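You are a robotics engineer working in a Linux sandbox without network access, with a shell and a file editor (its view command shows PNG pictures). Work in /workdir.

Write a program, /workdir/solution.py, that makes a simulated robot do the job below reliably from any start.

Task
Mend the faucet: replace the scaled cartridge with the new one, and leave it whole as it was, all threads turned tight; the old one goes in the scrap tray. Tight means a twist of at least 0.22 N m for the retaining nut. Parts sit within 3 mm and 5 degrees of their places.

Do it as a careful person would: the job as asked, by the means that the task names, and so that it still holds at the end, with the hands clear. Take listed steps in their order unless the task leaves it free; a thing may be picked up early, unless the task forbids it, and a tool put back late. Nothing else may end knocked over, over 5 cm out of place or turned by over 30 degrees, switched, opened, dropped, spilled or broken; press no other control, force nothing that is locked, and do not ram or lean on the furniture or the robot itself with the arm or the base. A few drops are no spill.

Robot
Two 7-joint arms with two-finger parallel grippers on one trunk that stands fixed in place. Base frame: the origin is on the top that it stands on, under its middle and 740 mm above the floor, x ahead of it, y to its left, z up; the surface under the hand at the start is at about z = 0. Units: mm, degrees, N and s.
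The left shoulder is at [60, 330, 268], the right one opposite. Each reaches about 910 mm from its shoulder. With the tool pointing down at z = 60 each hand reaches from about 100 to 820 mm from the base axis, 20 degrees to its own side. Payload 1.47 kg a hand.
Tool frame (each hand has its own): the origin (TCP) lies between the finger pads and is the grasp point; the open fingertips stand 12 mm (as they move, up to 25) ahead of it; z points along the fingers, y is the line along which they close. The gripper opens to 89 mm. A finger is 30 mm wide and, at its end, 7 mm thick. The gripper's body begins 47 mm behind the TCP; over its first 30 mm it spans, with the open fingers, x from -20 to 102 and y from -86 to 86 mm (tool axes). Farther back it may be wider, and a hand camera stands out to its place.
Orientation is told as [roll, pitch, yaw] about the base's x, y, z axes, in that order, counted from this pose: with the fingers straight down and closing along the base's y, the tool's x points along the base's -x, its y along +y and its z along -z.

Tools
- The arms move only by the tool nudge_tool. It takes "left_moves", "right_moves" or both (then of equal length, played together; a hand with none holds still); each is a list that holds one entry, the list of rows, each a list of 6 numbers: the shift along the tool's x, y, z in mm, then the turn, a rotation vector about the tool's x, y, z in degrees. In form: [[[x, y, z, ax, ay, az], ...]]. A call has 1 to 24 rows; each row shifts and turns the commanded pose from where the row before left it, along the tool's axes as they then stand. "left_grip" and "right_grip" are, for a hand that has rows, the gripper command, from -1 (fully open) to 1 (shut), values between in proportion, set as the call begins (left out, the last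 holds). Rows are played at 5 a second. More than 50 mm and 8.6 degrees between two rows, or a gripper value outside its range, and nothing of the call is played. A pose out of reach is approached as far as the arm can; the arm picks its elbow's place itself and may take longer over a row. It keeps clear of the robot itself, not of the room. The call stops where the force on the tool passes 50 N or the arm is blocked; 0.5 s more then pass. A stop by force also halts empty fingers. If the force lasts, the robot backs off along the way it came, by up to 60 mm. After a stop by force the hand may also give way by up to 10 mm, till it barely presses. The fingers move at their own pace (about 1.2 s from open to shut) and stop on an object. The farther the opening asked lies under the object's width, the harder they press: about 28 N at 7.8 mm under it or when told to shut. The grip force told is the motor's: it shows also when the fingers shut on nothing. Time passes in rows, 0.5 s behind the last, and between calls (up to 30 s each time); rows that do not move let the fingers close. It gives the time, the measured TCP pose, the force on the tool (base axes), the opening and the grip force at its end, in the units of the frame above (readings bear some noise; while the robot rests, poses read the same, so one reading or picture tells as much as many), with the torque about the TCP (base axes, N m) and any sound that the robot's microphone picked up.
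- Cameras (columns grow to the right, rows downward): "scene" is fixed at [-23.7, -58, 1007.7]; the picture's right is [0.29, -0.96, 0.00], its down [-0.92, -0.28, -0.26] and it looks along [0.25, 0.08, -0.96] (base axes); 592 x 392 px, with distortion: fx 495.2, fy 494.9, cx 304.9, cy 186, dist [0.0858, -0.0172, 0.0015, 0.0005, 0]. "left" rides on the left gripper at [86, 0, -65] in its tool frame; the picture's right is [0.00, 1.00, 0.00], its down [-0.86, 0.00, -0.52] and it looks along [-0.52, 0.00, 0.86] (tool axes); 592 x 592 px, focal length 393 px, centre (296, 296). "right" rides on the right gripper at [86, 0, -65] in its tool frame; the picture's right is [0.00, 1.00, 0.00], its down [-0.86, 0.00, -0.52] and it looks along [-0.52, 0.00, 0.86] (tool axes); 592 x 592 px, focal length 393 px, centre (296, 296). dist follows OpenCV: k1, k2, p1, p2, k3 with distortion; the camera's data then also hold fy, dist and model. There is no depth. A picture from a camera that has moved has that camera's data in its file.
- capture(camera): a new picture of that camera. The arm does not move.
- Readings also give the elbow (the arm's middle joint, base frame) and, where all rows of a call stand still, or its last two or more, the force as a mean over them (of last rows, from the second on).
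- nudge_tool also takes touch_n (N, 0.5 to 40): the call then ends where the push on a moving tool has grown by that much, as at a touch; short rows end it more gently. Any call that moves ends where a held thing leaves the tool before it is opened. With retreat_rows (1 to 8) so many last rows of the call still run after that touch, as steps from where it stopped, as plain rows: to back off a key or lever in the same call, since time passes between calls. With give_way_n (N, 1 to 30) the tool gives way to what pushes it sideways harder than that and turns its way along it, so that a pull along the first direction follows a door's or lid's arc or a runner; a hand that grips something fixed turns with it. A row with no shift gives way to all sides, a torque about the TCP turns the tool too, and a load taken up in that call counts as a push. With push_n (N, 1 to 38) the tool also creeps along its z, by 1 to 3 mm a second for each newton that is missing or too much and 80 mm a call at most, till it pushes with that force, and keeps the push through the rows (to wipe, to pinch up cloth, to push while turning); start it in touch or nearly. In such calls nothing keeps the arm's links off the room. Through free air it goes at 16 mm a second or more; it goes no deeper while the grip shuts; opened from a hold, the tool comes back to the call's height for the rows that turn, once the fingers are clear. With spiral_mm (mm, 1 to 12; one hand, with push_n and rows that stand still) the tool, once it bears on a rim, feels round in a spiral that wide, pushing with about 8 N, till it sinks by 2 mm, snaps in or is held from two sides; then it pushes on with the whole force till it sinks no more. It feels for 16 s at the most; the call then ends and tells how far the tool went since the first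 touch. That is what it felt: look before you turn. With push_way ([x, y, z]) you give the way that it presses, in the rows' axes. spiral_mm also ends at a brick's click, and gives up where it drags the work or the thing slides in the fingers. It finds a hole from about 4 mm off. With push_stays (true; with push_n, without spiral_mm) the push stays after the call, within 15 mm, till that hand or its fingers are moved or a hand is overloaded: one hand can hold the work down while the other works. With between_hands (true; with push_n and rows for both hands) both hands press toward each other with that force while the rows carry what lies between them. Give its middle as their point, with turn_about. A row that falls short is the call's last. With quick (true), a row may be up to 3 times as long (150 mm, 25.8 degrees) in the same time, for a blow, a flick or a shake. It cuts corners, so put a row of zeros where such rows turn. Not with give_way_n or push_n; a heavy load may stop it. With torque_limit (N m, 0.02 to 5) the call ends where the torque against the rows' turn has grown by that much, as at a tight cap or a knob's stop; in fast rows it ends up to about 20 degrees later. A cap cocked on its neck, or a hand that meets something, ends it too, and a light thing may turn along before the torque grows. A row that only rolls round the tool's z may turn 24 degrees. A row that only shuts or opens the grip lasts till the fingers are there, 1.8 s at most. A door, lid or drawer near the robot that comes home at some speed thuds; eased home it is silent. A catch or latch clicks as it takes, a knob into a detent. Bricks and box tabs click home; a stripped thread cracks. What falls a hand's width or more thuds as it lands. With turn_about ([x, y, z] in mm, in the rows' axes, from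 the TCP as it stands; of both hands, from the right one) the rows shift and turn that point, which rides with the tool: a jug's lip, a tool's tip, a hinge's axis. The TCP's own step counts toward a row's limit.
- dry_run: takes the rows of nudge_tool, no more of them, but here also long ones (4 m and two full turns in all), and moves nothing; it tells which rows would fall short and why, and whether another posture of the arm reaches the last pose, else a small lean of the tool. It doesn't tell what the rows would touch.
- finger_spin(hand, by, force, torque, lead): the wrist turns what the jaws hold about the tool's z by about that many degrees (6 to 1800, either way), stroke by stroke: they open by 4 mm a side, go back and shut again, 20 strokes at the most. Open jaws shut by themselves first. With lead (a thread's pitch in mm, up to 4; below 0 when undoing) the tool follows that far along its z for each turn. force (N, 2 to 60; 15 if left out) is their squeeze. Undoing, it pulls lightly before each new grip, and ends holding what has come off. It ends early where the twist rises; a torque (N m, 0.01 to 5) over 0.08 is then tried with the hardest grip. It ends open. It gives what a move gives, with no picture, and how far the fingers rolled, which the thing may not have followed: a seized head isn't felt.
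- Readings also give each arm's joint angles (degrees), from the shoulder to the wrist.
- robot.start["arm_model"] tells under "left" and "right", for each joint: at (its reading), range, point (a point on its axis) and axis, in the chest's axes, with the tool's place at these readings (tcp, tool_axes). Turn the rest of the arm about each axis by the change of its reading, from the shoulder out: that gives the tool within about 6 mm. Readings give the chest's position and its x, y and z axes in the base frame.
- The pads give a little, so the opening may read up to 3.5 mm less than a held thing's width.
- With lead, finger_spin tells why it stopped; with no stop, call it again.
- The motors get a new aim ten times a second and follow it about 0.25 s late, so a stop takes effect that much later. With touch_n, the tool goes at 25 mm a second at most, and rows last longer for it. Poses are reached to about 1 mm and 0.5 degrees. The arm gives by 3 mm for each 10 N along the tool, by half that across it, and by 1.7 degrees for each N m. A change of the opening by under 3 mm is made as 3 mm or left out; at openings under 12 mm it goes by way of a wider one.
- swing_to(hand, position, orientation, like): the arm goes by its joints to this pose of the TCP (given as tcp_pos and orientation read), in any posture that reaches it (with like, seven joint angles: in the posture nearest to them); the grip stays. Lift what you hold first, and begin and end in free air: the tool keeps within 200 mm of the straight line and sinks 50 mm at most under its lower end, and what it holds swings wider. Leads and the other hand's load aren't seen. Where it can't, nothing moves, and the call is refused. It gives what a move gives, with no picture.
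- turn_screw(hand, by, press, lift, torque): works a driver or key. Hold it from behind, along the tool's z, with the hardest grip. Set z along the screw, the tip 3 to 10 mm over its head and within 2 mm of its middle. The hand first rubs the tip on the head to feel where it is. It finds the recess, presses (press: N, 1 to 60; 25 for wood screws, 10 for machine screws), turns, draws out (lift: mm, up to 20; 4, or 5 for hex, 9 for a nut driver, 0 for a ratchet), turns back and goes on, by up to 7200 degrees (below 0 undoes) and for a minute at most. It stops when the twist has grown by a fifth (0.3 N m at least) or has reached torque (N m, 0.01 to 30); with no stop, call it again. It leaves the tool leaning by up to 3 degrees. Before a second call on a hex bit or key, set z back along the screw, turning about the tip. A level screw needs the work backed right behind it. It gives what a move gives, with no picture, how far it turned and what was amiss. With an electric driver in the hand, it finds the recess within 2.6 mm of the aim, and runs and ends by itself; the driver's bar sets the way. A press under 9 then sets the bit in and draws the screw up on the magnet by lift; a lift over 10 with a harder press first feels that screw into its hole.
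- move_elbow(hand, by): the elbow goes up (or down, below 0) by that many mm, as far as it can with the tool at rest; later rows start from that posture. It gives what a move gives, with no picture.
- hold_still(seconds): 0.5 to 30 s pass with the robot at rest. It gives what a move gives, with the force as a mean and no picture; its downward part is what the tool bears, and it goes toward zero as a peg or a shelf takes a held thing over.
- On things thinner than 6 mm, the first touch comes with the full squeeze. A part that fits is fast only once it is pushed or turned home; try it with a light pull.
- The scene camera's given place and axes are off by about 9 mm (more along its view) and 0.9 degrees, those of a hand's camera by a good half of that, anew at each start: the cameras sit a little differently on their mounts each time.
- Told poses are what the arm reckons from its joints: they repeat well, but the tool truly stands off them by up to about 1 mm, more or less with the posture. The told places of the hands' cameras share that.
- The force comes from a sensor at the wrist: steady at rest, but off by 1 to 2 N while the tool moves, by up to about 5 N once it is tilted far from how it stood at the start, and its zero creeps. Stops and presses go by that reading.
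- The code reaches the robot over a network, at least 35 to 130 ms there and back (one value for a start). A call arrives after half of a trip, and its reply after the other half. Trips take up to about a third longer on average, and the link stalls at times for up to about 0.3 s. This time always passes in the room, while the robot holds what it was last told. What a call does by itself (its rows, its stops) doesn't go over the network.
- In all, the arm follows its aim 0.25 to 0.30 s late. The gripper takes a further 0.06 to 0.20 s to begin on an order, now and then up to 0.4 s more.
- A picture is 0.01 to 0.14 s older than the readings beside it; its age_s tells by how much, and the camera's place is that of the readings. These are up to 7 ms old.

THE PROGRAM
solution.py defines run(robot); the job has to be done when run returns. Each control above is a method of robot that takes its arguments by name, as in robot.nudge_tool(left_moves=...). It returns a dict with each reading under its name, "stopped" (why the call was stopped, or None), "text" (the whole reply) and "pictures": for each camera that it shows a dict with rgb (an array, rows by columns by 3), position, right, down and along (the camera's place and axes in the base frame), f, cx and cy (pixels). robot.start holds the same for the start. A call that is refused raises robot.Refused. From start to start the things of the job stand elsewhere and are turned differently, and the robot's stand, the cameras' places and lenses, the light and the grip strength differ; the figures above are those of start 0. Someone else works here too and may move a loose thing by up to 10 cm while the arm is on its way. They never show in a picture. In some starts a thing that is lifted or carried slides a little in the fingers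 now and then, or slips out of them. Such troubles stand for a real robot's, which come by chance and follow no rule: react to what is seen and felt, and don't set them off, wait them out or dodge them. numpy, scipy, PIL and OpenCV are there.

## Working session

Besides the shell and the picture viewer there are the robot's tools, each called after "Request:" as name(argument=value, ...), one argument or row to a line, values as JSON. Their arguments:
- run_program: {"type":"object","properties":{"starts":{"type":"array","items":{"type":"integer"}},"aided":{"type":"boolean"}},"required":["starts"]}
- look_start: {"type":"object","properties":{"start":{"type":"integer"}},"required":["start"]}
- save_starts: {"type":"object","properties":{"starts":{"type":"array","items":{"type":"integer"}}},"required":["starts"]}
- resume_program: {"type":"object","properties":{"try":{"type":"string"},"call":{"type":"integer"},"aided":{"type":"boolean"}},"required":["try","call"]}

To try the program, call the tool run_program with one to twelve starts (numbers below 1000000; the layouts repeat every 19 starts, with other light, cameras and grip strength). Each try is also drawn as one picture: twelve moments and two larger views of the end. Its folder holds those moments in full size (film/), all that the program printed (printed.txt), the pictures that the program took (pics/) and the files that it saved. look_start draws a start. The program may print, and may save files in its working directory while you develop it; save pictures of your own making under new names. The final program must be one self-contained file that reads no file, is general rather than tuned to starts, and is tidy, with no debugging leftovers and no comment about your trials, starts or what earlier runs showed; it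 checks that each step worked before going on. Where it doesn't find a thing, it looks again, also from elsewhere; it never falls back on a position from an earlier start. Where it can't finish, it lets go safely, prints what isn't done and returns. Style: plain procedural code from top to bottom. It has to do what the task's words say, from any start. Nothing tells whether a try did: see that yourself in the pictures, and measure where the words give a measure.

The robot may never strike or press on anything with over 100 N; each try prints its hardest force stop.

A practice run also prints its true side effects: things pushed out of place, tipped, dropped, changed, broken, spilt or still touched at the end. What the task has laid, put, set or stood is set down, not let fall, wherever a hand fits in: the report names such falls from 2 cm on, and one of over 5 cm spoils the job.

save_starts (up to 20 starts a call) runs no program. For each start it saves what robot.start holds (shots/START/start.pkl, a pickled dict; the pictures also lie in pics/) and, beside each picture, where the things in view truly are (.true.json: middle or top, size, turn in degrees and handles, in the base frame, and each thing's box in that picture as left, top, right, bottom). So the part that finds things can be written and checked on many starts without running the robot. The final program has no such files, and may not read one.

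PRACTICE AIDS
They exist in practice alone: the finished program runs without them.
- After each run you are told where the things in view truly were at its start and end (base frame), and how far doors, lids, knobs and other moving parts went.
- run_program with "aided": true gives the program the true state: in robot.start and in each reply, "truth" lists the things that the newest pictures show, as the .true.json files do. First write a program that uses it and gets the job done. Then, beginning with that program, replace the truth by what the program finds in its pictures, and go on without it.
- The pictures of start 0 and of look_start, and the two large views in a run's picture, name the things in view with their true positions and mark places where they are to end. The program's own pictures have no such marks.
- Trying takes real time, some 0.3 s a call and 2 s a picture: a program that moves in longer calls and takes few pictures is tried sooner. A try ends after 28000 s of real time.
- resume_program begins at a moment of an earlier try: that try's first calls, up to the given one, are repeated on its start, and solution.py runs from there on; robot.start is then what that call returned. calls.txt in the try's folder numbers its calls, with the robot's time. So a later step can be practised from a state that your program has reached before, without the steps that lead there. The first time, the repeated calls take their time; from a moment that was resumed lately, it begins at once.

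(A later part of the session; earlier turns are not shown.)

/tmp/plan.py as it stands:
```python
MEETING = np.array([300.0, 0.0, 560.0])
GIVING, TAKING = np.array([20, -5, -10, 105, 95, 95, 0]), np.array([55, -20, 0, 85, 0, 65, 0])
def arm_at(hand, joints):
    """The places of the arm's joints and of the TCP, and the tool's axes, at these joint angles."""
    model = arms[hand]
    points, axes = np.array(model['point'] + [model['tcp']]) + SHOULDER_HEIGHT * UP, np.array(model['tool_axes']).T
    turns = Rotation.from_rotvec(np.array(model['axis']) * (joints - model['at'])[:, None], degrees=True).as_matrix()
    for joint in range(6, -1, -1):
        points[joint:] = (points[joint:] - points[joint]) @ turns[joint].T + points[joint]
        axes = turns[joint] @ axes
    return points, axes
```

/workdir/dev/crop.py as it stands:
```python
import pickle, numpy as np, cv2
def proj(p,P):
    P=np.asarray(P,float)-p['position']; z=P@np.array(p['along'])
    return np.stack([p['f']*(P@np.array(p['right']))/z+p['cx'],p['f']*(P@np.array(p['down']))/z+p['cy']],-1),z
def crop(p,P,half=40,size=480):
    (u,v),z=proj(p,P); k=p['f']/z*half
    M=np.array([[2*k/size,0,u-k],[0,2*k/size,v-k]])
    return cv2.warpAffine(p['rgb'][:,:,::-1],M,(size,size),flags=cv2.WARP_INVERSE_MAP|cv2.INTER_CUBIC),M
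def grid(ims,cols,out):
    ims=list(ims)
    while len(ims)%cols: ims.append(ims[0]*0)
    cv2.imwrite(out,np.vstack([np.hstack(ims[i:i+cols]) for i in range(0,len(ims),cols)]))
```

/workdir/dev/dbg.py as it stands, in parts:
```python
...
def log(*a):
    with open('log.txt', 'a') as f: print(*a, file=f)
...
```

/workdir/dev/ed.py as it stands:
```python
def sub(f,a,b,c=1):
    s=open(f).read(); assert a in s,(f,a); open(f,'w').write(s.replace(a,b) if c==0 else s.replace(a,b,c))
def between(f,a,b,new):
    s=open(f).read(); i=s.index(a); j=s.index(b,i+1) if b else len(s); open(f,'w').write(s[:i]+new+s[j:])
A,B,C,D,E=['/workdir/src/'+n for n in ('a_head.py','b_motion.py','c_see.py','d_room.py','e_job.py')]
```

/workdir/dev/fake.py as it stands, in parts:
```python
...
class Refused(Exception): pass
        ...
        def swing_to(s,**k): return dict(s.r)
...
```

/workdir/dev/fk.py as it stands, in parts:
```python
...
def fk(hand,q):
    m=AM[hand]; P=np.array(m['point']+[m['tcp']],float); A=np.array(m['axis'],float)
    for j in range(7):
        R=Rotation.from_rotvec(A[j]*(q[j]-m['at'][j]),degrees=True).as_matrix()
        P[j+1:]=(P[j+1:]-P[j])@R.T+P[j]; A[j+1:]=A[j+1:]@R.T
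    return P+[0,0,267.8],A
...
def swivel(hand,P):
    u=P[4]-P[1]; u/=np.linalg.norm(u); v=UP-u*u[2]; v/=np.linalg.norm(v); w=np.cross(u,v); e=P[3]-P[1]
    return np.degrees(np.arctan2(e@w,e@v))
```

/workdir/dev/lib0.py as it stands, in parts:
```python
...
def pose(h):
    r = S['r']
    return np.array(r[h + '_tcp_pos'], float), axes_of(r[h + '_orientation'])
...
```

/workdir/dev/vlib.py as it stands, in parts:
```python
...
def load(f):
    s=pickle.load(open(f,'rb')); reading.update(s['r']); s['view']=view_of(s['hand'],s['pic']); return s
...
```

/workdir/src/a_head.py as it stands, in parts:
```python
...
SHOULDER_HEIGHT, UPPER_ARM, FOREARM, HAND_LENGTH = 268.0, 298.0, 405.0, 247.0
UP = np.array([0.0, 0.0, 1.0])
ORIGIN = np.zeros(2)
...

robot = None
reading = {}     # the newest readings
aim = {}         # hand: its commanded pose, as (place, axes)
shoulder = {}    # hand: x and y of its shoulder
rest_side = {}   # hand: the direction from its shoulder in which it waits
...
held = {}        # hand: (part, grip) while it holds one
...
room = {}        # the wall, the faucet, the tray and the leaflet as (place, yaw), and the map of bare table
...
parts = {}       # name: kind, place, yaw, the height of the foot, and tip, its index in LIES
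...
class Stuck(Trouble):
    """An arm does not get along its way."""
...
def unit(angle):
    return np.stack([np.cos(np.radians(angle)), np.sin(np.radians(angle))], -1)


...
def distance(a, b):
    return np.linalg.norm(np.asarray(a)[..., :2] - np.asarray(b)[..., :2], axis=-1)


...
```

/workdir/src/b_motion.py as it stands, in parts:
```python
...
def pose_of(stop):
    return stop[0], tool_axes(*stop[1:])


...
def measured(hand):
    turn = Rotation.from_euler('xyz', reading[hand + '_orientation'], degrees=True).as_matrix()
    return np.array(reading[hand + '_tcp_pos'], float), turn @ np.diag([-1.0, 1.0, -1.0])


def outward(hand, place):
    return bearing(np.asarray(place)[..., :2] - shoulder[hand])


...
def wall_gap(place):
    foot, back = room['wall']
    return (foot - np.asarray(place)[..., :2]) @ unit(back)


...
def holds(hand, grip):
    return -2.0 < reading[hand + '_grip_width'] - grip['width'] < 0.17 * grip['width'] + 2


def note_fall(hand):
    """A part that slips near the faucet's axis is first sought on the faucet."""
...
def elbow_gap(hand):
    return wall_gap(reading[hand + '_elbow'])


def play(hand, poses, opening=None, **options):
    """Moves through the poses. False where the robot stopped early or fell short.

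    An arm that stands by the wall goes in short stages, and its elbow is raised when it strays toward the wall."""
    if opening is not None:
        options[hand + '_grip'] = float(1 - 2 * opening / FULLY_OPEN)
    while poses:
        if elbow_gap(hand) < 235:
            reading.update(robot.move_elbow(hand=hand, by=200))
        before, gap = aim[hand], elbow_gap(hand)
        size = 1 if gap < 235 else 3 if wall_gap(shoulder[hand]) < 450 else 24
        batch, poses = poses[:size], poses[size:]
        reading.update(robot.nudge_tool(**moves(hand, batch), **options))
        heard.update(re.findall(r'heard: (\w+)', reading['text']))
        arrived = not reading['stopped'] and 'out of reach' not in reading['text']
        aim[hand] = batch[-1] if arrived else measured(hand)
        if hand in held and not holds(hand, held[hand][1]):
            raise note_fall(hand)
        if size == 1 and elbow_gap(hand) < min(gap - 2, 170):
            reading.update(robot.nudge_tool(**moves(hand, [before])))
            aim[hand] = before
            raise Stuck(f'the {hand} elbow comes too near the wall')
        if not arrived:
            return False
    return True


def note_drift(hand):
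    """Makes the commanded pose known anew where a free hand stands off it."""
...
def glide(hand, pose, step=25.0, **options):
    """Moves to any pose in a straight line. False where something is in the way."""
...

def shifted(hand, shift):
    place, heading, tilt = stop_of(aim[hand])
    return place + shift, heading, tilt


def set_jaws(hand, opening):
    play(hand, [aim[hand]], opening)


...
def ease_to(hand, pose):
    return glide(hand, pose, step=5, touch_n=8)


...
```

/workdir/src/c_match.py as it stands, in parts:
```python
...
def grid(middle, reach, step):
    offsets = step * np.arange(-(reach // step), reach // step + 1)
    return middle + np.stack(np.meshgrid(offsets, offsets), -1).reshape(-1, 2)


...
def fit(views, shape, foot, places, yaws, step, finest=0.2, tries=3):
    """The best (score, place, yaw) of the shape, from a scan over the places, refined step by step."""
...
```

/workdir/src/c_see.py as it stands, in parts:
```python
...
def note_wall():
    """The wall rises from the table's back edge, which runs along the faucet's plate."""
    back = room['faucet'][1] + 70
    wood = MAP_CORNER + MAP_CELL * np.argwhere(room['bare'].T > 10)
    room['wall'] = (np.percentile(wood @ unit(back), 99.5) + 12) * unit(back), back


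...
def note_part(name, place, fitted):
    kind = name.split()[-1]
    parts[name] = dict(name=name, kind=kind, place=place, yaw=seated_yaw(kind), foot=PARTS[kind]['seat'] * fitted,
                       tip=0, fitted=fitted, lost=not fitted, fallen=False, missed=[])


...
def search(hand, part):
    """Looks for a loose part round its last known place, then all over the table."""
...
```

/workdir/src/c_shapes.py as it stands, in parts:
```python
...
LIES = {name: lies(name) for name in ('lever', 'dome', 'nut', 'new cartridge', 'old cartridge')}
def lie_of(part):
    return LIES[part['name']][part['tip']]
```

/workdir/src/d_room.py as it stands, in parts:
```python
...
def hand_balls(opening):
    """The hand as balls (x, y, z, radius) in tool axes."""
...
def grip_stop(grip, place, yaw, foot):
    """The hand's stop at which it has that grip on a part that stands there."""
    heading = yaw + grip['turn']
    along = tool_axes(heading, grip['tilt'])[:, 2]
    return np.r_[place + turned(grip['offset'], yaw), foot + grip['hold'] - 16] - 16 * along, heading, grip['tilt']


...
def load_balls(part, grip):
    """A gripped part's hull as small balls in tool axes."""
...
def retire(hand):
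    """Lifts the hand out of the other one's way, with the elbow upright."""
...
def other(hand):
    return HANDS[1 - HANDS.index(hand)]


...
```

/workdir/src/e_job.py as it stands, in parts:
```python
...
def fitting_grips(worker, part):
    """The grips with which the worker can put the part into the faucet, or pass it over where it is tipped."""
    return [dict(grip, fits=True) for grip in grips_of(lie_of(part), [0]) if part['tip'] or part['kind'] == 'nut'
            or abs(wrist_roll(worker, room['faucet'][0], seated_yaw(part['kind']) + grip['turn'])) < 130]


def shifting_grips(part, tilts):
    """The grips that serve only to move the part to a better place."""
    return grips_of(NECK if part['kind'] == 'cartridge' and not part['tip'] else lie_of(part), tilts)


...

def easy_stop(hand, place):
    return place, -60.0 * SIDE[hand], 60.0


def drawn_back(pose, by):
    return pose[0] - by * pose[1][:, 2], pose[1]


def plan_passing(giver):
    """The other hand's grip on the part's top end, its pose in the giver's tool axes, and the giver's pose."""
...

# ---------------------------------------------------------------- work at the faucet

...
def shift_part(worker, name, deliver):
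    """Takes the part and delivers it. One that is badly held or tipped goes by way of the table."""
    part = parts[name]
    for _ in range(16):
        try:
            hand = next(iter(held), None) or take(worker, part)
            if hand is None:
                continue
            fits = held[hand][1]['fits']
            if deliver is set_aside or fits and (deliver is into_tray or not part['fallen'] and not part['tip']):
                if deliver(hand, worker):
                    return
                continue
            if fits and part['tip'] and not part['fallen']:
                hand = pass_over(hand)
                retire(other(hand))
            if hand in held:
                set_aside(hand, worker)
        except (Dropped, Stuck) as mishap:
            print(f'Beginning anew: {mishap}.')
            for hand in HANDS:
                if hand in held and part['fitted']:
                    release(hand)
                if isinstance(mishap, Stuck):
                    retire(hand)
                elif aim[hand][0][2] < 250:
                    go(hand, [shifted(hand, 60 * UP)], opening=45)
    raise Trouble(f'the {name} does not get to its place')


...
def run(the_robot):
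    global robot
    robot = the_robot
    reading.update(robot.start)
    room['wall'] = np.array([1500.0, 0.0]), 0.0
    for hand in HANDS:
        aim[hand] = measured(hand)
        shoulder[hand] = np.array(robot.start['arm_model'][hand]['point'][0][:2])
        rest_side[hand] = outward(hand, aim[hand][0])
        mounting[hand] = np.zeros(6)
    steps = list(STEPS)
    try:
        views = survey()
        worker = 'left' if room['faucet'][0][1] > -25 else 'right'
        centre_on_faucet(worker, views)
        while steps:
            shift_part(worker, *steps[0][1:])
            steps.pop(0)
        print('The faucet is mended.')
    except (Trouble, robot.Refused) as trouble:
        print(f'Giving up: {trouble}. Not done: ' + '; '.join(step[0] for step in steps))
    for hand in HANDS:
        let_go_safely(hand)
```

```bash
cd /workdir && cat >> /tmp/plan.py <<'E'
MEETING = np.array([310.0, 0.0, 580.0])
FACING = np.array([[20, -10, -20, 115, 100, 95, 0], [55, -25, 0, 95, 0, 55, 0]])
FIRMNESS = np.array([[0.2, 0.2, 0.2, 0.2, 0.2, 0.3, 0.03], [1.5, 0.3, 5, 0.3, 5, 1.5, 0.03]])

def plan_passing(giver):
    """The other hand's grip on the part's top end, its pose in the giver's tool axes, and both arms' joint angles."""
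    part, grip = held[giver]
    lie = lie_of(part)
    place, axes = pose_of(grip_stop(grip, ORIGIN, 0, 0))
    choices = []
    for taking in shifting_grips(dict(part, tip=0), [0]):
        upright = pose_of(grip_stop(taking, ORIGIN, 0, 0))
        shift, turn = (lie['origin'] + lie['axes'] @ upright[0] - place) @ axes, axes.T @ lie['axes'] @ upright[1]
        gaps = []
        for width in ('width', 'opening'):
            mine, theirs = hand_balls(grip[width]), hand_balls(taking[width])
            gaps.append((distance_matrix(mine[:, :3], shift + theirs[:, :3] @ turn.T) - mine[:, 3:] - theirs[:, 3]).min())
        choices.append((min(gaps), taking, shift, turn))
    gap, taking, shift, turn = max(choices, key=lambda choice: choice[0])

    def strain(joints):
        (points, axes), (others, other_axes) = arm_at(giver, joints[:7]), arm_at(other(giver), joints[7:])
        return np.r_[5 * (points[-1] + axes @ shift - others[-1]), 500 * (axes @ turn - other_axes).ravel(),
                     0.2 * (points[-1] - MEETING), FIRMNESS.ravel() * (joints - FACING.ravel())]

    low, high = np.tile(np.transpose(arms[giver]['range']), 2) + [[15], [-15]]
    fits = []
    for rolls in grid(ORIGIN, 1, 1) * 110:
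        fits.append(least_squares(strain, np.c_[FACING[:, :6], rolls].ravel(), bounds=(low, high), ftol=1e-3))
    best = min(fits, key=lambda fit: fit.cost)
    return taking, (shift, turn), best.x.reshape(2, 7), best, gap, [round(c[0]) for c in choices]
E
cat > /tmp/t.py <<'E'
exec(open('/workdir/dev/vlib.py').read()); exec(open('/tmp/plan.py').read())
np.set_printoptions(precision=2,suppress=True,linewidth=200)
arms=pickle.load(open('/workdir/shots/0/start.pkl','rb'))['arm_model']
s=load('runs/026_start137/p19_sight.pkl'); room.update(s['room'])
shoulder.update(left=np.array([60.,330]),right=np.array([60.,-330])); note_wall()
for n in LIES: note_part(n, room['faucet'][0], True)
for name in ('lever','dome','nut','new cartridge'):
  for tip in range(1,len(LIES[name])):
    part=parts[name]; part['tip']=tip
    for giver in ('right',):
      for g in fitting_grips(giver,part)[:2]:
        held.clear(); held[giver]=part,g; t=time.time()
        taking,(shift,turn),q,best,gap,gaps=plan_passing(giver)
        p,a=arm_at(giver,q[0]); o,b=arm_at(other(giver),q[1])
        print(name,tip,g['turn'],'take',taking['turn'],'gaps',gaps[:12],'cost %.0f miss %.1f %.2f t%.1f'%(best.cost,np.linalg.norm(best.fun[:3])/5,np.abs(best.fun[3:12]).max()/500*57,time.time()-t))
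        print('     ',q[0].round(),q[1].round(),'tcp',p[-1].round(),'el',p[3].round(),'wr',p[4].round(),p[6].round(),'z',a[:,2],b[:,2])
    part['tip']=0
E
python3 /tmp/t.py
```

```text
lever 1 0 take 0 gaps [24, 24] cost 56 miss 0.0 0.01 t0.7
      [ 35. -11. -14. 130. 115. 115.  45.] [ 56. -34.   0. 105.   0.  55. 154.] tcp [314.  -1. 591.] el [  62. -345.  565.] wr [ 375. -220.  468.] [ 382. -102.  504.] z [-0.46  0.67  0.58] [ 0.46 -0.67 -0.58]
lever 1 180 take 0 gaps [24, 24] cost 62 miss 0.0 0.01 t0.4
      [  35.  -11.  -14.  130.  115.  115. -128.] [ 55. -34.  -0. 104.   0.  55. 160.] tcp [312.  -2. 592.] el [  61. -345.  565.] wr [ 375. -221.  469.] [ 381. -103.  505.] z [-0.46  0.67  0.58] [ 0.46 -0.67 -0.58]
lever 2 0 take 0 gaps [8, 8] cost 252 miss 0.0 0.10 t0.8
      [-29. -51.  23. 120.  77.  92. 160.] [  48.  -26.   -0.  104.   -1.   54. -146.] tcp [332. -36. 562.] el [-104. -217.  490.] wr [ 200. -233.  665.] [ 296. -160.  638.] z [ 0.24  0.83 -0.51] [ 0.5  -0.55 -0.66]
lever 2 180 take 0 gaps [8, 8] cost 151 miss 0.1 0.01 t0.9
      [ 10. -33.   9. 105.  50.  90.  -3.] [  50.  -33.   -0.  108.   -0.   56. -126.] tcp [294. -31. 578.] el [ -54. -342.  543.] wr [ 231. -238.  720.] [ 298. -143.  678.] z [-0.02  0.75 -0.67] [ 0.48 -0.58 -0.66]
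lever 3 0 take 0 gaps [8, 8] cost 135 miss 0.0 0.01 t0.8
      [ 19. -19.   5.  94.  46.  90.   4.] [ 57. -38.   0. 115.   0.  57.  83.] tcp [336.  -7. 576.] el [  15. -341.  562.] wr [ 298. -214.  726.] [ 353. -114.  679.] z [-0.12  0.72 -0.69] [ 0.39 -0.61 -0.7 ]
lever 3 180 take 180 gaps [8, 8] cost 232 miss 0.1 0.05 t0.9
      [  53.  -21.  -13.   90.   29.   85. -160.] [ 60. -43.   0. 116.   0.  56. -97.] tcp [308.   3. 601.] el [  35. -384.  560.] wr [ 268. -203.  751.] [318. -98. 711.] z [-0.06  0.67 -0.74] [ 0.38 -0.67 -0.64]
dome 1 0 take 280 gaps [-10, -8, -9, -1, 9, 9, -1, -9, -8, -10, -8, -9] cost 71 miss 0.0 0.01 t0.3
      [ 36. -12. -15. 131. 116. 117. -14.] [ 54. -41.  -0. 112.   0.  55.  14.] tcp [307. -12. 594.] el [  59. -348.  565.] wr [ 372. -225.  464.] [ 377. -108.  504.] z [-0.47  0.65  0.6 ] [ 0.47 -0.65 -0.6 ]
dome 1 20 take 80 gaps [-8, -9, -1, 9, 9, -1, -9, -8, -10, -8, -9, -1] cost 76 miss 0.0 0.01 t0.3
      [ 36. -12. -16. 131. 116. 117.  77.] [ 54. -41.  -0. 112.  -0.  55. -76.] tcp [307. -12. 594.] el [  59. -348.  565.] wr [ 372. -225.  463.] [ 377. -108.  504.] z [-0.47  0.65  0.6 ] [ 0.47 -0.65 -0.6 ]
nut 1 0 take 120 gaps [3, 3, 9, 3, 3, 9] cost 79 miss 0.0 0.01 t0.3
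      [ 35. -12. -16. 131. 114. 117.  82.] [ 54. -43.  -0. 113.  -0.  56. -81.] tcp [308. -12. 594.] el [  59. -348.  565.] wr [ 374. -228.  468.] [ 379. -111.  506.] z [-0.47  0.66  0.59] [ 0.47 -0.66 -0.59]
nut 1 60 take 60 gaps [3, 9, 3, 3, 9, 3] cost 79 miss 0.0 0.01 t0.3
      [ 35. -12. -16. 131. 114. 117.  82.] [ 54. -43.  -0. 113.  -0.  56. -81.] tcp [308. -12. 594.] el [  59. -348.  565.] wr [ 374. -228.  468.] [ 379. -111.  506.] z [-0.47  0.66  0.59] [ 0.47 -0.66 -0.59]
nut 2 0 take 300 gaps [-13, -4, -4, -13, 3, 3] cost 150 miss 0.0 0.02 t0.6
      [ 24. -16.   1.  88.  43. 101. -87.] [  54.  -41.   -0.  115.   -0.   57. -160.] tcp [312. -21. 572.] el [  32. -342.  564.] wr [ 307. -215.  743.] [ 347. -115.  684.] z [-0.24  0.62 -0.74] [ 0.44 -0.61 -0.65]
nut 2 180 take 180 gaps [7, 3, 3, 7, 3, 3] cost 134 miss 0.0 0.01 t1.0
      [ 14. -25.   7.  98.  46.  91.  91.] [ 54. -40.  -0. 114.  -0.  57.  69.] tcp [314. -22. 577.] el [ -16. -343.  556.] wr [ 264. -223.  731.] [ 325. -127.  683.] z [-0.07  0.7  -0.71] [ 0.45 -0.61 -0.65]
new cartridge 1 0 take 0 gaps [8, 7, 7, 7, 2, -6, -9, -6, 2, 7, -2, -18] cost 145 miss 0.0 0.01 t0.5
      [ 13. -26.   8.  98.  46.  90. -90.] [ 54. -41.  -0. 114.  -0.  57. 157.] tcp [314. -22. 578.] el [ -22. -341.  554.] wr [ 258. -223.  730.] [ 321. -128.  684.] z [-0.04  0.7  -0.71] [ 0.46 -0.62 -0.64]
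new cartridge 1 180 take 270 gaps [8, 7, 7, 7, 7, 9, 11, 9, 7, 7, 7, 7] cost 136 miss 0.0 0.01 t0.8
      [ 14. -25.   8.  97.  45.  91.  91.] [ 54. -41.  -0. 114.  -0.  57.  69.] tcp [315. -22. 577.] el [ -16. -342.  556.] wr [ 264. -223.  732.] [ 324. -127.  684.] z [-0.06  0.7  -0.71] [ 0.45 -0.62 -0.64]
```

```bash
cd /workdir && cat > /tmp/eg.py <<'E'
import re,glob,sys
for d in sorted(glob.glob('/workdir/runs/03[3-9]_start*')+glob.glob('/workdir/runs/0[4-9]*_start*')):
    if len(sys.argv)>1 and not d.split('/')[-1].startswith(sys.argv[1]): continue
    L=open(d+'/log.txt').read().split('\n'); best=[]
    first=next((i for i,l in enumerate(L) if 'pass_over' in l and 'eg' in l),len(L)) if len(sys.argv)<3 else len(L)
    for l in L[:first]:
        m=re.search(r'^(\d+) t\d+ (\S+) ([lr]) .* q (\[.*?\]) eg (-?\d+)',l)
        if m: best.append((int(m[5]),m[1],m[2],m[3],m[4]))
    if best: print(d.split('/')[-1],min(best), 'leant' in '\n'.join(L))
E
python3 /tmp/eg.py
```

```text
035_start168 (499, '201', 'into_tray/stand/bear_down', 'l', '[60, 44, 16, 77, -13, 60, -1]') False
036_start153 (487, '117', 'search/overview/travel', 'l', '[133, -26, -75, 86, -175, -94, 100]') False
036_start154 (193, '106', 'search/overview/travel', 'r', '[65, -42, -13, 108, -2, 95, -20]') False
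036_start156 (494, '554', 'grasp/ease_to/glide', 'r', '[0, 20, 55, 141, -33, 31, 23]') False
036_start159 (162, '245', 'search/views_round/travel', 'l', '[79, -50, -5, 142, -4, 69, -1]') False
036_start160 (201, '306', 'search/overview/travel', 'l', '[69, -40, -11, 104, -5, 98, -9]') False
036_start161 (185, '383', 'choose_grip/retire/travel', 'l', '[76, -32, -17, 107, -9, 102, 71]') False
036_start162 (192, '189', 'search/overview/travel', 'l', '[67, -41, -12, 106, -3, 96, -17]') False
036_start163 (202, '92', 'search/overview/travel', 'l', '[70, -40, -12, 104, -5, 98, -8]') False
036_start164 (394, '397', 'search/views_round/travel', 'l', '[138, -82, -56, 141, -58, 103, -58]') False
036_start166 (185, '100', 'search/overview/travel', 'l', '[63, -41, -12, 108, -2, 95, -20]') False
036_start167 (630, '227', 'search/views_round/travel', 'r', '[46, 12, 25, 105, 15, 87, -141]') True
036_start169 (197, '220', 'search/overview/travel', 'l', '[64, -42, -13, 108, -2, 95, -20]') False
```

```bash
cd /workdir && cat > /tmp/q6.py <<'E'
import re,glob,sys,ast
near={2:'r',3:'l',6:'l',7:'l',8:'l',9:'l',10:'l',11:'l',14:'l',15:'l',17:'l'}
for d in sorted(glob.glob('/workdir/runs/02[4-9]_start*')+glob.glob('/workdir/runs/03*_start*')):
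    n=int(d.split('start')[1])%19
    if n not in near: continue
    try: L=open(d+'/log.txt').read().split('\n')
    except: continue
    best=[]
    first=next((i for i,l in enumerate(L) if 'pass_over' in l and ' q [' in l),len(L))
    for l in L[:first]:
        m=re.search(r'^(\d+) t\d+ (\S+) ([lr]) (\[.*?\]) o (\[.*?\]).* q (\[.*?\])',l)
        if m and m[3]==near[n]: q=ast.literal_eval(m[6]); best.append((abs(q[5]),m[1],m[2],m[4],m[5],q))
    if best and min(best)[0]<50: print(d.split('/')[-1],n,*min(best),'leant' in '\n'.join(L))
E
python3 /tmp/q6.py
```

```text
028_start142 9 22 364 set_aside/stand/bear_down [259.6, 80.5, 29.1] [0.0, 0.0, -160.1] [36, -2, 15, 159, 1, 22, 69] True
029_start159 7 36 185 search/views_round/travel [117.0, -14.7, 217.7] [0.1, 31.1, 60.1] [98, -43, -29, 161, 4, 36, -50] True
032_start159 7 37 248 search/views_round/travel [116.1, -12.7, 217.9] [0.4, 31.0, 60.3] [94, -42, -24, 161, 10, 37, -54] False
033_start160 8 33 274 grasp/ease_to/glide [276.6, -125.1, 41.5] [0.2, 20.3, 54.7] [77, 22, -17, 125, 48, 33, -104] False
033_start163 11 43 760 grasp/ease_to/glide [389.1, -157.8, 28.7] [-0.1, 0.1, 60.0] [57, 37, -1, 99, 1, 43, -64] False
033_start167 15 28 138 grasp/ease_to/glide [60.7, -90.5, 26.6] [0.0, -0.1, 113.5] [71, 13, 17, 139, -8, 28, 29] False
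036_start161 9 21 429 set_aside/stand/bear_down [235.0, 68.0, 25.8] [0.2, -0.2, 79.8] [61, -2, -5, 160, 0, 21, -43] False
```

```bash
cd /workdir && grep -n "leant" runs/036_start167/log.txt | head -3; n=$(grep -n "leant" runs/036_start167/log.txt | head -1 | cut -d: -f1); sed -n "$((n-28)),$((n+8))p" runs/036_start167/log.txt | sed -E 's/ F \[[^]]*\] Tz [-0-9.]+//' | cut -c1-170
```

```text
450:   >> the left forearm leant on something, up to 121 N
459:   >> the left forearm leant on something, up to 106 N
540:   >> the left forearm leant on something, up to 115 N
   >> stops so far: 1
390 t646 retire r [293.2, -445.3, 600.2] o [0.0, 0.0, 146.7] w 34.3 q [-25, -15, 0, 64, 0, 130, 7] eg 746 
   >> stops so far: 1
392 t654 pass_over/travel r [175.9, -57.8, 513.1] o [0.3, 60.0, -120.1] w 34.3 q [18, -81, 16, 143, 47, 62, -30] eg 984 
   >> stops so far: 1
393 t654 pass_over/travel r [176.1, -57.8, 512.4] o [0.3, 60.0, -120.2] w 34.3 q [18, -81, 16, 143, 47, 62, -30] eg 984 
   >> stops so far: 1
394 t658 pass_over/glide r [176.3, -57.2, 512.4] o [-63.3, -23.1, 130.9] w 34.3 q [-6, -95, 17, 145, 64, 75, 80] eg 913 
   >> stops so far: 1
395 t660 pass_over/travel l [196.5, 119.1, 586.9] o [-0.1, 12.0, 146.7] w 42.5 q [53, -29, 4, 83, -3, 115, 22] eg 265 {'grip': 0.03}
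   >> stops so far: 1
396 t661 pass_over/travel l [172.1, 118.6, 567.6] o [-0.1, 30.2, 136.8] w 42.5 q [57, -50, 6, 107, -5, 94, 17] eg 240 {'grip': 0.03}
   >> stops so far: 1
397 t663 pass_over/travel l [148.6, 118.4, 548.3] o [0.0, 48.0, 127.2] w 42.5 q [63, -69, 6, 128, -6, 74, 14] eg 198 {'grip': 0.03}
   >> stops so far: 1
398 t664 pass_over/travel l [148.6, 118.5, 548.6] o [0.1, 48.1, 127.3] w 42.5 q [77, -68, 4, 128, -16, 76, 25] eg 142 {'by': 200}
   >> left hand out of reach, approached as far as the arm can: row 1
   >> stops so far: 1
399 t665 pass_over/travel l [140.8, 118.1, 542.1] o [-0.1, 54.1, 123.5] w 42.5 q [79, -75, 4, 135, -18, 70, 24] eg 127 {'grip': 0.03}
   >> stops so far: 1
400 t666 pass_over/travel l [148.7, 118.6, 548.2] o [0.1, 48.2, 126.9] w 42.5 q [77, -68, 3, 128, -16, 76, 24] eg 143 
   >> stops so far: 1
401 t667 pass_over/glide r [175.6, -57.2, 512.8] o [-63.4, -23.0, 130.4] w 34.3 q [-6, -95, 17, 145, 64, 75, 80] eg 912 
   >> stops so far: 1
402 t670 pass_over/glide r [175.6, -57.4, 513.2] o [-0.4, 60.0, -120.6] w 34.3 q [18, -80, 16, 143, 47, 63, -30] eg 983 
   >> stops so far: 1
403 t673 retire l [150.8, 119.9, 551.0] o [0.2, 48.4, 127.5] w 42.5 q [79, -68, 3, 128, -18, 77, 26] eg 134 {'by': 200}
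   >> left hand out of reach, approached as far as the arm can: row 1
   >> the left forearm leant on something, up to 121 N
   >> hardest press of base, trunk or arm so far: 120 N
   >> stops so far: 2
   >> stopped (left hand): the arm was blocked (forearm on something outside); the commanded pose is now the measured one
404 t674 retire l [151.0, 120.0, 550.9] o [0.3, 48.4, 127.6] w 42.5 q [79, -68, 3, 128, -19, 77, 26] eg 134 
   >> hardest press of base, trunk or arm so far: 120 N
   >> stops so far: 2
405 t676 retire l [153.6, 121.0, 552.2] o [0.5, 48.5, 128.3] w 42.5 q [80, -68, 3, 127, -19, 77, 27] eg 132 {'by': 200}
   >> left hand out of reach, approached as far as the arm can: row 1
```

```bash
cd /workdir && cat > /tmp/me.py <<'E'
exec(open('/workdir/dev/fk.py').read())
rows=[]
for d in sorted(glob.glob('/workdir/runs/036_start*')):
    last={}
    for l in open(d+'/log.txt'):
        m=re.search(r'^(\d+) t\d+ (\S+) ([lr]) .* q (\[.*?\]) eg (-?\d+)(.*)',l)
        if not m: continue
        h={'l':'left','r':'right'}[m[3]]; q=ast.literal_eval(m[4]); g=int(m[5])
        if "'by': 200" in m[6] and h in last:
            P,_=fk(h,last[h][0]); P2,_=fk(h,q); r=np.hypot(*(P[4]-P[1])[:2])
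            rows.append((round(r),last[h][1],g,round(swivel(h,P)),round(swivel(h,P2)),d[-3:],m[1],m[2][-25:],q))
        last[h]=q,g
print(len(rows))
import collections
for lo,hi in ((0,40),(40,70),(70,100),(100,130),(130,180),(180,999)):
    s=[x for x in rows if lo<=x[0]<hi]
    if s:
        dg=np.array([x[2]-x[1] for x in s]); print(lo,hi,len(s),'dgap min/med/max',dg.min(),np.median(dg),dg.max())
        for x in sorted(s,key=lambda x:x[2]-x[1])[:3]+sorted(s,key=lambda x:x[2]-x[1])[-1:]: print('    ',x)
E
python3 /tmp/me.py
```

```text
656
0 40 163 dgap min/med/max -83 0.0 14
     (36, 207, 124, 120, 116, '167', '430', 'pass_over/travel', [80, -74, 3, 134, -18, 70, 23])
     (36, 215, 137, 120, 116, '167', '652', 'pass_over/travel', [76, -74, 3, 134, -15, 69, 20])
     (36, 211, 136, 120, 116, '167', '462', 'pass_over/travel', [77, -74, 3, 134, -15, 69, 21])
     (19, 124, 138, 105, 115, '167', '593', 'retire', [76, -75, 4, 135, -16, 69, 21])
40 70 144 dgap min/med/max -88 0.0 1
     (41, 212, 124, 115, 116, '167', '589', 'pass_over/travel', [80, -74, 3, 134, -18, 70, 23])
     (41, 216, 136, 115, 105, '167', '683', 'pass_over/travel', [77, -74, 3, 135, -15, 69, 21])
     (41, 216, 138, 115, 116, '167', '558', 'pass_over/travel', [76, -74, 3, 134, -14, 69, 20])
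     (50, 186, 187, 0, 0, '167', '634', 'retire', [72, -51, 0, 108, -11, 93, 19])
70 100 70 dgap min/med/max -1 0.0 1
     (99, 189, 188, 3, 3, '166', '870', 'pass_over/glide', [57, -64, 1, 152, 15, 29, -11])
     (99, 188, 187, 3, 3, '166', '999', 'pass_over/glide', [58, -64, 1, 152, 15, 29, -11])
     (99, 187, 186, 3, 3, '166', '1035', 'pass_over/glide', [58, -64, 1, 152, 15, 28, -11])
     (75, 202, 203, -5, -5, '167', '573', 'retire', [71, -43, -1, 98, -9, 102, 18])
100 130 107 dgap min/med/max -1 0.0 1
     (110, 204, 203, 15, 15, '166', '688', 'pass_over/travel', [58, -52, 5, 125, -13, 68, 26])
     (105, 206, 205, 13, 14, '166', '725', 'pass_over/travel', [54, -63, 5, 148, 8, 34, -4])
     (105, 211, 210, 13, 13, '166', '762', 'pass_over/travel', [53, -62, 5, 148, 10, 34, -5])
     (113, 219, 220, -8, -8, '167', '638', 'retire', [70, -34, -3, 88, -8, 111, 17])
130 180 122 dgap min/med/max -1 0.0 83
     (152, 232, 231, -8, -8, '162', '182', 'search/overview/travel', [57, -33, -4, 95, -4, 106, 7])
     (147, 216, 216, 17, 17, '154', '103', 'search/overview/travel', [59, -38, -8, 103, -3, 99, -8])
     (146, 203, 203, 22, 22, '154', '105', 'search/overview/travel', [62, -40, -10, 105, -3, 97, -14])
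     (170, 117, 200, -20, 0, '161', '866', 'pass_over/glide', [63, -46, 0, 151, 82, 12, -76])
180 999 50 dgap min/med/max -1 1.0 63
     (228, 228, 227, -4, -4, '161', '505', 'choose_grip/retire/travel', [57, -34, -4, 129, -2, 84, -41])
     (181, 201, 201, -9, -9, '159', '261', 'choose_grip/retire/travel', [71, -41, -6, 123, -5, 88, 7])
     (198, 215, 215, -12, -12, '159', '263', 'choose_grip/retire/travel', [68, -36, -9, 115, -6, 95, 7])
     (206, 228, 291, -18, 0, '166', '109', 'search/overview/travel', [24, -33, 0, 111, 26, 102, -86])
```

```bash
cd /workdir && grep -n " l \[" runs/036_start153/log.txt | awk -F: '$1>90 && $1<175' | sed -E 's/ F \[[^]]*\] Tz [-0-9.]+//' | cut -c1-170 | tail -22; grep -c REFUSED runs/03[36]_start*/log.txt | grep -v ":0"; grep -h REFUSED runs/03[36]_start*/log.txt | cut -c1-200 | sort | uniq -c | sort -rn | head
```

```text
115:132 t237 search/views_round/travel l [328.8, 307.3, 209.5] o [0.2, 0.0, -104.0] w 88.3 q [-59, -66, 48, 150, 43, 87, 37] eg 707 {'grip': -1.0}
116:133 t238 search/views_round/travel l [328.8, 317.4, 209.8] o [0.3, 0.0, -90.0] w 88.3 q [-63, -68, 48, 150, 44, 89, 48] eg 693 {'grip': -1.0}
120:136 t244 search/overview/travel l [278.2, 165.1, 386.8] o [-0.1, 23.0, 100.8] w 88.3 q [-2, -53, 11, 135, 30, 90, -71] eg 809 
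121:137 t247 search/overview/travel l [259.8, 110.9, 450.3] o [-0.3, 31.0, 42.2] w 88.3 q [18, -26, 2, 108, 30, 109, -109] eg 685 
123:140 t251 search/overview/travel l [260.3, 110.9, 450.5] o [0.0, 31.2, 132.5] w 88.3 q [-10, -65, 20, 130, 39, 88, -37] eg 848 
125:143 t255 search/overview/travel l [259.8, 110.8, 450.6] o [0.4, 31.1, -137.4] w 88.3 q [-36, -73, 40, 109, 24, 104, 43] eg 805 
127:145 t256 search/overview/retire l [260.0, 110.7, 450.5] o [0.4, 31.1, -137.5] w 88.3 q [-36, -73, 40, 109, 24, 104, 43] eg 805 
128:146 t260 search/overview/retire l [196.4, 552.0, 598.7] o [0.0, 0.0, -61.9] w 88.3 q [-73, -15, 9, 64, 3, 130, 55] eg 607 
129:147 t261 search/overview/retire l [197.6, 550.1, 599.9] o [0.0, 0.0, -61.9] w 88.3 q [-56, -15, -1, 64, 0, 130, 60] eg 622 
141:162 t287 search/views_round/travel l [316.6, 305.6, 210.4] o [0.2, 0.0, -60.3] w 88.3 q [-41, -56, 38, 154, 31, 77, 94] eg 755 {'grip': -1.0}
143:166 t291 search/views_round/travel l [411.0, 279.8, 209.6] o [0.1, -0.2, -150.1] w 88.3 q [-29, -25, 34, 140, 16, 62, 24] eg 670 {'grip': -1.0}
145:170 t297 search/views_round/travel l [302.2, 217.0, 210.1] o [-0.3, 0.1, 44.1] w 88.3 q [16, -41, 7, 155, 5, 66, -116] eg 758 {'grip': -1.0}
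146:171 t299 search/views_round/travel l [293.4, 211.9, 209.9] o [0.1, -0.2, 29.8] w 88.3 q [20, -42, 5, 155, 3, 67, -126] eg 759 {'grip': -1.0}
150:174 t302 search/overview/travel l [260.2, 269.7, 450.3] o [0.2, 30.9, 73.3] w 88.3 q [7, -41, -13, 118, 22, 111, -102] eg 759 
152:177 t306 search/overview/travel l [259.9, 269.9, 449.9] o [0.2, 31.1, 163.3] w 88.3 q [-31, -75, 8, 135, 29, 95, -35] eg 834 
154:180 t310 search/overview/travel l [260.2, 269.8, 450.2] o [0.2, 31.1, -106.9] w 88.3 q [-51, -75, 32, 119, 13, 105, 44] eg 759 
156:182 t312 search/overview/retire l [260.1, 269.9, 450.2] o [0.2, 31.1, -106.9] w 88.3 q [-51, -75, 32, 119, 13, 105, 44] eg 759 
157:183 t315 search/overview/retire l [198.9, 549.7, 600.5] o [0.4, 0.2, -62.2] w 88.3 q [-78, -15, 12, 64, 4, 130, 54] eg 602 
158:184 t316 search/overview/retire l [197.9, 549.7, 599.9] o [0.0, -0.1, -62.1] w 88.3 q [-56, -15, -1, 64, 0, 130, 60] eg 622 
170:199 t342 search/views_round/travel l [210.9, 146.6, 209.0] o [0.0, 0.0, -104.9] w 88.3 q [-16, -77, 45, 154, 45, 96, 77] eg 866 {'grip': -1.0}
172:203 t349 search/views_round/travel l [159.0, 115.2, 208.9] o [0.0, 0.0, 87.3] w 88.3 q [30, -56, 28, 157, 23, 76, -51] eg 804 {'grip': -1.0}
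173:204 t352 search/views_round/travel l [126.5, 97.9, 209.3] o [0.1, 0.0, -15.0] w 88.3 q [59, -49, 12, 158, 10, 70, -130] eg 710 {'grip': -1.0}
runs/033_start163/log.txt:1
runs/033_start167/log.txt:1
      2 REFUSED swing_to it found no way there; nothing moved
```

```bash
cd /workdir && grep -n "^1[01][0-9] \|^12[0-9] " runs/036_start153/log.txt | grep " q \[" | sed -E 's/ F \[[^]]*\] Tz [-0-9.]+//' | cut -c1-170 | tail -16
```

```text
87:100 t194 search/views_round/travel l [363.2, 191.7, 209.4] o [-0.2, 0.1, 120.2] w 88.3 q [-86, -13, 101, 116, -165, -61, 128] eg 562 {'grip': -1.0}
89:104 t198 search/views_round/travel l [387.4, 284.4, 209.8] o [0.1, 0.2, -150.0] w 88.3 q [-101, -43, 77, 120, -135, -75, 169] eg 523 {'grip': -1.0}
91:108 t204 search/views_round/travel l [278.7, 221.3, 208.8] o [-0.2, 0.0, 44.6] w 88.3 q [-32, -21, 46, 134, -162, -61, 47] eg 649 {'grip': -1.0}
92:109 t205 search/views_round/travel l [270.2, 216.2, 209.1] o [-0.3, 0.0, 29.9] w 88.3 q [-27, -21, 43, 135, -163, -61, 35] eg 655 {'grip': -1.0}
101:116 t210 search/overview/travel l [262.6, 134.4, 393.4] o [0.0, 23.5, 38.9] w 88.3 q [13, -3, 12, 99, -158, -94, 63] eg 576 
103:117 t213 search/overview/travel l [260.2, 112.5, 442.9] o [-0.2, 30.4, 42.0] w 88.3 q [133, -26, -75, 86, -175, -94, 100] eg 487 
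105:118 t214 retire l [259.8, 112.4, 443.0] o [-0.3, 30.3, 41.8] w 88.3 q [133, -26, -75, 86, -175, -94, 100] eg 488 
106:119 t214 retire l [256.0, 130.7, 448.2] o [-0.4, 29.2, 45.3] w 88.3 q [123, -25, -68, 88, -175, -94, 101] eg 504 
108:120 t215 retire l [254.7, 139.4, 449.0] o [-0.1, 28.7, 47.4] w 88.3 q [119, -25, -65, 89, -175, -94, 102] eg 511 
110:121 t222 retire l [197.3, 550.4, 599.8] o [-0.2, -0.1, 178.0] w 88.3 q [-54, -15, -2, 64, 0, 130, -59] eg 624 
111:124 t226 search/views_round/travel l [397.8, 248.2, 211.7] o [0.4, 0.1, -179.8] w 88.3 q [-47, -40, 52, 140, 33, 70, -15] eg 688 {'grip': -1.0}
113:128 t230 search/views_round/travel l [329.2, 182.3, 210.5] o [-0.3, 0.3, 90.2] w 88.3 q [-16, -41, 39, 147, 26, 68, -85] eg 757 {'grip': -1.0}
```

```bash
cd /workdir && python3 - <<'E'
exec(open('dev/ed.py').read())
sub(A,"""robot = None
""","""# The joint angles near which a hand gives a part and the other one waits to take it, how firmly each is kept to,
# and where they meet. The taker keeps its elbow upright, since it may stand by the wall.
FACING = np.array([[20, -10, -20, 115, 100, 95, 0], [55, -30, 0, 95, 0, 72, 0]])
FIRMNESS = np.array([[0.2, 0.2, 0.2, 0.2, 0.2, 0.3, 0.03], [1.5, 0.3, 5, 0.3, 5, 1.5, 0.03]])
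MEETING = np.array([310.0, 0.0, 560.0])
WAIT_AT = 100.0

robot = None
""")
sub(A,"""shoulder = {}    # hand""","""arms = {}        # hand: the model of its arm
shoulder = {}    # hand""")
sub(B,'''def outward(hand, place):''','''def joints_of(hand):
    return np.array(reading[hand + '_joint angles'], float)


def arm_at(hand, joints):
    """The places of the arm's joints and of the TCP, and the tool's axes, at these joint angles."""
    model = arms[hand]
    points, axes = np.array(model['point'] + [model['tcp']]) + SHOULDER_HEIGHT * UP, np.transpose(model['tool_axes'])
    turns = Rotation.from_rotvec((joints - model['at'])[:, None] * model['axis'], degrees=True).as_matrix()
    for joint in range(6, -1, -1):
        points[joint:] = (points[joint:] - points[joint]) @ turns[joint].T + points[joint]
        axes = turns[joint] @ axes
    return points, axes


def outward(hand, place):''')
sub(B,"""    An arm that stands by the wall goes in short stages, and its elbow is raised when it strays toward the wall.\"\"\"""",
"""    An arm that stands by the wall goes in short stages, and its elbow is raised when it strays toward the wall;
    with the wrist over the shoulder the elbow could only swing round.\"\"\"""")
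sub(B,"""        if elbow_gap(hand) < 235:
            reading""","""        if elbow_gap(hand) < 235 and distance(arm_at(hand, joints_of(hand))[0][4], shoulder[hand]) > 120:
            reading""")
sub(B,'''def shifted(hand, shift):''','''def swing(hand, goal):
    """Takes the arm to these joint angles, in stages so short that each joint goes straight there."""
    start = joints_of(hand)
    for joints in np.linspace(start, goal, 2 + int(np.abs(goal - start).max() / 35))[1:]:
        points, axes = arm_at(hand, joints)
        orientation = Rotation.from_matrix(axes * (-1, 1, -1)).as_euler('xyz', degrees=True)
        try:
            reading.update(robot.swing_to(hand=hand, position=points[-1].tolist(), orientation=orientation.tolist(),
                                          like=joints.tolist()))
        except robot.Refused:
            raise Stuck(f'the {hand} arm finds no way round') from None
        aim[hand] = measured(hand)
        if hand in held and not holds(hand, held[hand][1]):
            raise note_fall(hand)
        if reading['stopped']:
            raise Stuck(f'the {hand} arm is held up in its swing')


def shifted(hand, shift):''')
between(E,"def easy_stop","# ---------------------------------------------------------------- work at",'''def plan_passing(giver):
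    """The other hand's grip on the part's top end, its pose in the giver's tool axes, and the joint angles of both."""
    part, grip = held[giver]
    lie = lie_of(part)
    place, axes = pose_of(grip_stop(grip, ORIGIN, 0, 0))
    choices = []
    for taking in shifting_grips(dict(part, tip=0), [0]):
        upright = pose_of(grip_stop(taking, ORIGIN, 0, 0))
        shift, turn = (lie['origin'] + lie['axes'] @ upright[0] - place) @ axes, axes.T @ lie['axes'] @ upright[1]
        gaps = []
        for width in ('width', 'opening'):
            mine, theirs = hand_balls(grip[width]), hand_balls(taking[width])
            between = distance_matrix(mine[:, :3], shift + theirs[:, :3] @ turn.T) - mine[:, 3:] - theirs[:, 3]
            gaps.append(between.min())
        choices.append((min(gaps), taking, shift, turn))

    def strain(joints, shift, turn):
        (points, axes), (others, other_axes) = arm_at(giver, joints[:7]), arm_at(other(giver), joints[7:])
        return np.r_[5 * (points[-1] + axes @ (shift - WAIT_AT * turn[:, 2]) - others[-1]),
                     500 * (axes @ turn - other_axes).ravel(),
                     0.2 * (points[-1] - MEETING), FIRMNESS.ravel() * (joints - FACING.ravel())]

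    bounds = np.tile(np.transpose(arms[giver]['range']), 2) + [[15], [-15]]
    plans = []
    for gap, taking, shift, turn in sorted(choices, key=lambda choice: choice[0])[-2:]:
        for rolls in itertools.product((-90, 90), repeat=2):
            start = np.c_[FACING[:, :6], rolls].ravel()
            result = least_squares(strain, start, bounds=bounds, ftol=1e-3, args=(shift, turn))
            plans.append((result.cost - 30 * gap, taking, (shift, turn), result.x.reshape(2, 7)))
    return min(plans, key=lambda plan: plan[0])[1:]


def pass_over(giver):
    """The other hand takes the tipped part by its top end, in the air. Gives the hand that then holds it."""
    taker = other(giver)
    part, grip = held[giver]
    taking, (shift, turn), postures = plan_passing(giver)
    set_jaws(taker, taking['opening'])
    rests = {}
    try:
        for hand, posture in zip((giver, taker), postures):
            retire(hand)
            rests[hand] = joints_of(hand)
            swing(hand, posture)
        place, axes = measured(giver)
        target = place + axes @ shift, axes @ turn
        glide(taker, drawn_back(target, 40))
        note_drift(taker)
        ease_to(taker, target)
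        if np.linalg.norm(measured(taker)[0] - target[0]) < 4:
            set_jaws(taker, 0)
            if holds(taker, taking):
                held[taker] = held.pop(giver)[0], taking
                part.update(tip=0, lost=True)
        empty, opening = (giver, grip['opening']) if taker in held else (taker, taking['opening'])
        set_jaws(empty, opening)
        glide(empty, drawn_back(aim[empty], WAIT_AT), step=12)
        return other(empty)
    finally:
        for hand in sorted(rests, key=lambda each: each in held):
            try:
                swing(hand, rests[hand])
            except Dropped:
                swing(hand, rests[hand])


''')
sub(B,'''def shifted(hand, shift):''','''def drawn_back(pose, by):
    return pose[0] - by * pose[1][:, 2], pose[1]


def shifted(hand, shift):''')
sub(A,"import re\n","import itertools\nimport re\n")
sub(E,"""                hand = pass_over(hand)
                retire(other(hand))
""","""                hand = pass_over(hand)
""")
sub(E,"""                if isinstance(mishap, Stuck):
                    retire(hand)
""","""                if isinstance(mishap, Stuck):
                    with suppress(Dropped):
                        retire(hand)
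""")
sub(E,"""        shoulder[hand] = np.array(robot.start['arm_model'][hand]['point'][0][:2])
""","""        arms[hand] = robot.start['arm_model'][hand]
        shoulder[hand] = np.array(arms[hand]['point'][0][:2])
""")
E
cat > dev/p1.py <<'E'
exec(open('/workdir/dev/vlib.py').read())
np.set_printoptions(precision=2,suppress=True,linewidth=200)
arms.update(pickle.load(open('/workdir/shots/0/start.pkl','rb'))['arm_model'])
s=load('runs/026_start137/p19_sight.pkl'); room.update(s['room'])
shoulder.update(left=np.array([60.,330]),right=np.array([60.,-330])); note_wall()
for n in LIES: note_part(n, room['faucet'][0], True)
def world(hand,q,b):
    p,a=arm_at(hand,q); return np.c_[p[-1]+b[:,:3]@a.T,b[:,3]],p
for name in ('lever','dome','nut','new cartridge'):
  for tip in range(1,len(LIES[name])):
    part=parts[name]; part['tip']=tip
    giver,taker='right','left'
    for g in fitting_grips(giver,part)[:2]:
        held.clear(); held[giver]=part,g; t=time.time()
        taking,(shift,turn),q=plan_passing(giver)
        p,a=arm_at(giver,q[0]); o,b=arm_at(taker,q[1])
        out=[]
        for wall,rs in (((540*unit(45),45),(-25,50)),((np.array([675.,0]),0),(-58,-58)),((np.array([675.,0]),0),(45,45))):
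            room['wall']=wall; bg=np.r_[hand_balls(g['width']),load_balls(part,g)]; bt=hand_balls(taking['opening'])
            rg=np.r_[rs[0],-15,0,65,0,130,0]; rt=np.r_[rs[1],-15,0,65,0,130,0]; m=[]
            for qg,qt in [(x,rt) for x in np.linspace(rg,q[0],15)]+[(q[0],x) for x in np.linspace(rt,q[1],15)]:
                (G,pg),(T,pt)=world(giver,qg,bg),world(taker,qt,bt); Z=np.r_[G,T]
                m.append([(distance_matrix(G[:,:3],T[:,:3])-G[:,3:]-T[:,3]).min(),(wall_gap(Z)-Z[:,3]).min(),wall_gap(np.r_[pg[3:5],pt[3:5]]).min(),(Z[:,2]-Z[:,3]).min(),(np.hypot(*Z[:,:2].T)-Z[:,3]).min()])
            out.append(np.min(m,0).round().astype(int).tolist())
        print(name,tip,g['turn'],'take',taking['turn'],'t%.1f'%(time.time()-t),q.round().astype(int).tolist(),'tcp',p[-1].round(),'miss',np.linalg.norm(p[-1]+a@(shift-WAIT_AT*turn[:,2])-o[-1]).round(1)); print('       hh,handwall,elbwall,z,post',*out)
    part['tip']=0
E
python3 dev/p1.py
```

```text
lever 1 0 take 180 t0.7 [[35, -10, -14, 133, 117, 118, 47], [55, -39, 0, 95, 0, 72, -21]] tcp [309.   1. 570.] miss 0.0
       hh,handwall,elbwall,z,post [56, 212, 238, 361, 174] [76, 149, 267, 361, 174] [55, 199, 298, 361, 112]
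lever 1 180 take 180 t0.5 [[35, -10, -14, 133, 116, 118, -125], [55, -39, 0, 95, 0, 72, -13]] tcp [307.  -1. 571.] miss 0.0
       hh,handwall,elbwall,z,post [49, 212, 240, 362, 176] [75, 150, 269, 362, 176] [33, 200, 299, 362, 126]
lever 2 0 take 180 t1.0 [[-24, -47, 23, 122, 75, 93, 160], [48, -31, 0, 96, -1, 71, 40]] tcp [326. -33. 535.] miss 0.0
       hh,handwall,elbwall,z,post [50, 199, 257, 504, 189] [54, 191, 436, 504, 207] [52, 271, 453, 504, 155]
lever 2 180 take 180 t0.7 [[14, -30, 6, 106, 51, 91, -4], [50, -38, 0, 99, 0, 73, 59]] tcp [292. -29. 557.] miss 0.1
       hh,handwall,elbwall,z,post [49, 188, 251, 529, 189] [54, 190, 403, 529, 202] [51, 268, 420, 529, 202]
lever 3 0 take 0 t0.8 [[20, -19, 4, 98, 48, 90, 2], [57, -42, 0, 105, 0, 74, 85]] tcp [334.  -4. 554.] miss 0.0
       hh,handwall,elbwall,z,post [53, 212, 231, 518, 173] [47, 152, 354, 518, 173] [51, 220, 365, 518, 173]
lever 3 180 take 0 t0.8 [[57, -24, -15, 96, 29, 80, -160], [60, -48, 0, 107, 1, 73, 83]] tcp [305.   6. 584.] miss 0.0
       hh,handwall,elbwall,z,post [27, 212, 218, 545, 171] [45, 224, 387, 545, 171] [45, 291, 407, 545, 171]
dome 1 0 take 260 t0.4 [[36, -10, -15, 134, 117, 120, -6], [54, -46, 0, 103, 0, 72, 5]] tcp [305.  -8. 573.] miss 0.0
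       hh,handwall,elbwall,z,post [59, 210, 236, 360, 172] [81, 152, 270, 360, 172] [53, 202, 299, 360, 129]
dome 1 20 take 260 t0.3 [[36, -10, -15, 134, 117, 120, -16], [54, -46, 0, 103, 0, 72, 15]] tcp [305.  -8. 573.] miss 0.0
       hh,handwall,elbwall,z,post [58, 210, 236, 360, 175] [81, 152, 270, 360, 175] [47, 202, 299, 360, 128]
nut 1 0 take 300 t0.5 [[35, -10, -15, 133, 116, 120, -11], [54, -48, 0, 103, 0, 72, 10]] tcp [306.  -9. 573.] miss 0.0
       hh,handwall,elbwall,z,post [51, 217, 235, 364, 177] [84, 152, 270, 364, 177] [54, 199, 298, 364, 125]
nut 1 60 take 240 t0.5 [[35, -10, -15, 133, 116, 120, -11], [54, -48, 0, 103, 0, 72, 10]] tcp [306.  -9. 573.] miss 0.0
       hh,handwall,elbwall,z,post [51, 217, 235, 364, 177] [84, 152, 270, 364, 177] [54, 199, 298, 364, 124]
nut 2 0 take 240 t0.5 [[17, -24, 6, 101, 47, 91, -91], [54, -45, 0, 104, 0, 74, 132]] tcp [313. -19. 556.] miss 0.0
       hh,handwall,elbwall,z,post [22, 184, 238, 526, 192] [41, 200, 381, 526, 192] [36, 269, 396, 526, 192]
nut 2 180 take 180 t0.8 [[17, -24, 6, 100, 47, 92, 89], [54, -45, 0, 104, 0, 74, 73]] tcp [313. -19. 555.] miss 0.0
       hh,handwall,elbwall,z,post [73, 195, 238, 518, 192] [88, 204, 379, 518, 193] [73, 267, 394, 518, 193]
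new cartridge 1 0 take 0 t0.5 [[15, -26, 7, 102, 47, 90, -91], [54, -45, 0, 104, 0, 74, 160]] tcp [313. -19. 557.] miss 0.0
       hh,handwall,elbwall,z,post [23, 182, 238, 523, 187] [55, 202, 388, 523, 187] [37, 278, 405, 523, 187]
new cartridge 1 180 take 270 t0.9 [[16, -24, 6, 101, 47, 91, 89], [54, -45, 0, 104, 0, 74, 72]] tcp [313. -19. 555.] miss 0.1
       hh,handwall,elbwall,z,post [47, 195, 238, 518, 192] [65, 205, 382, 518, 194] [47, 270, 398, 518, 194]
```

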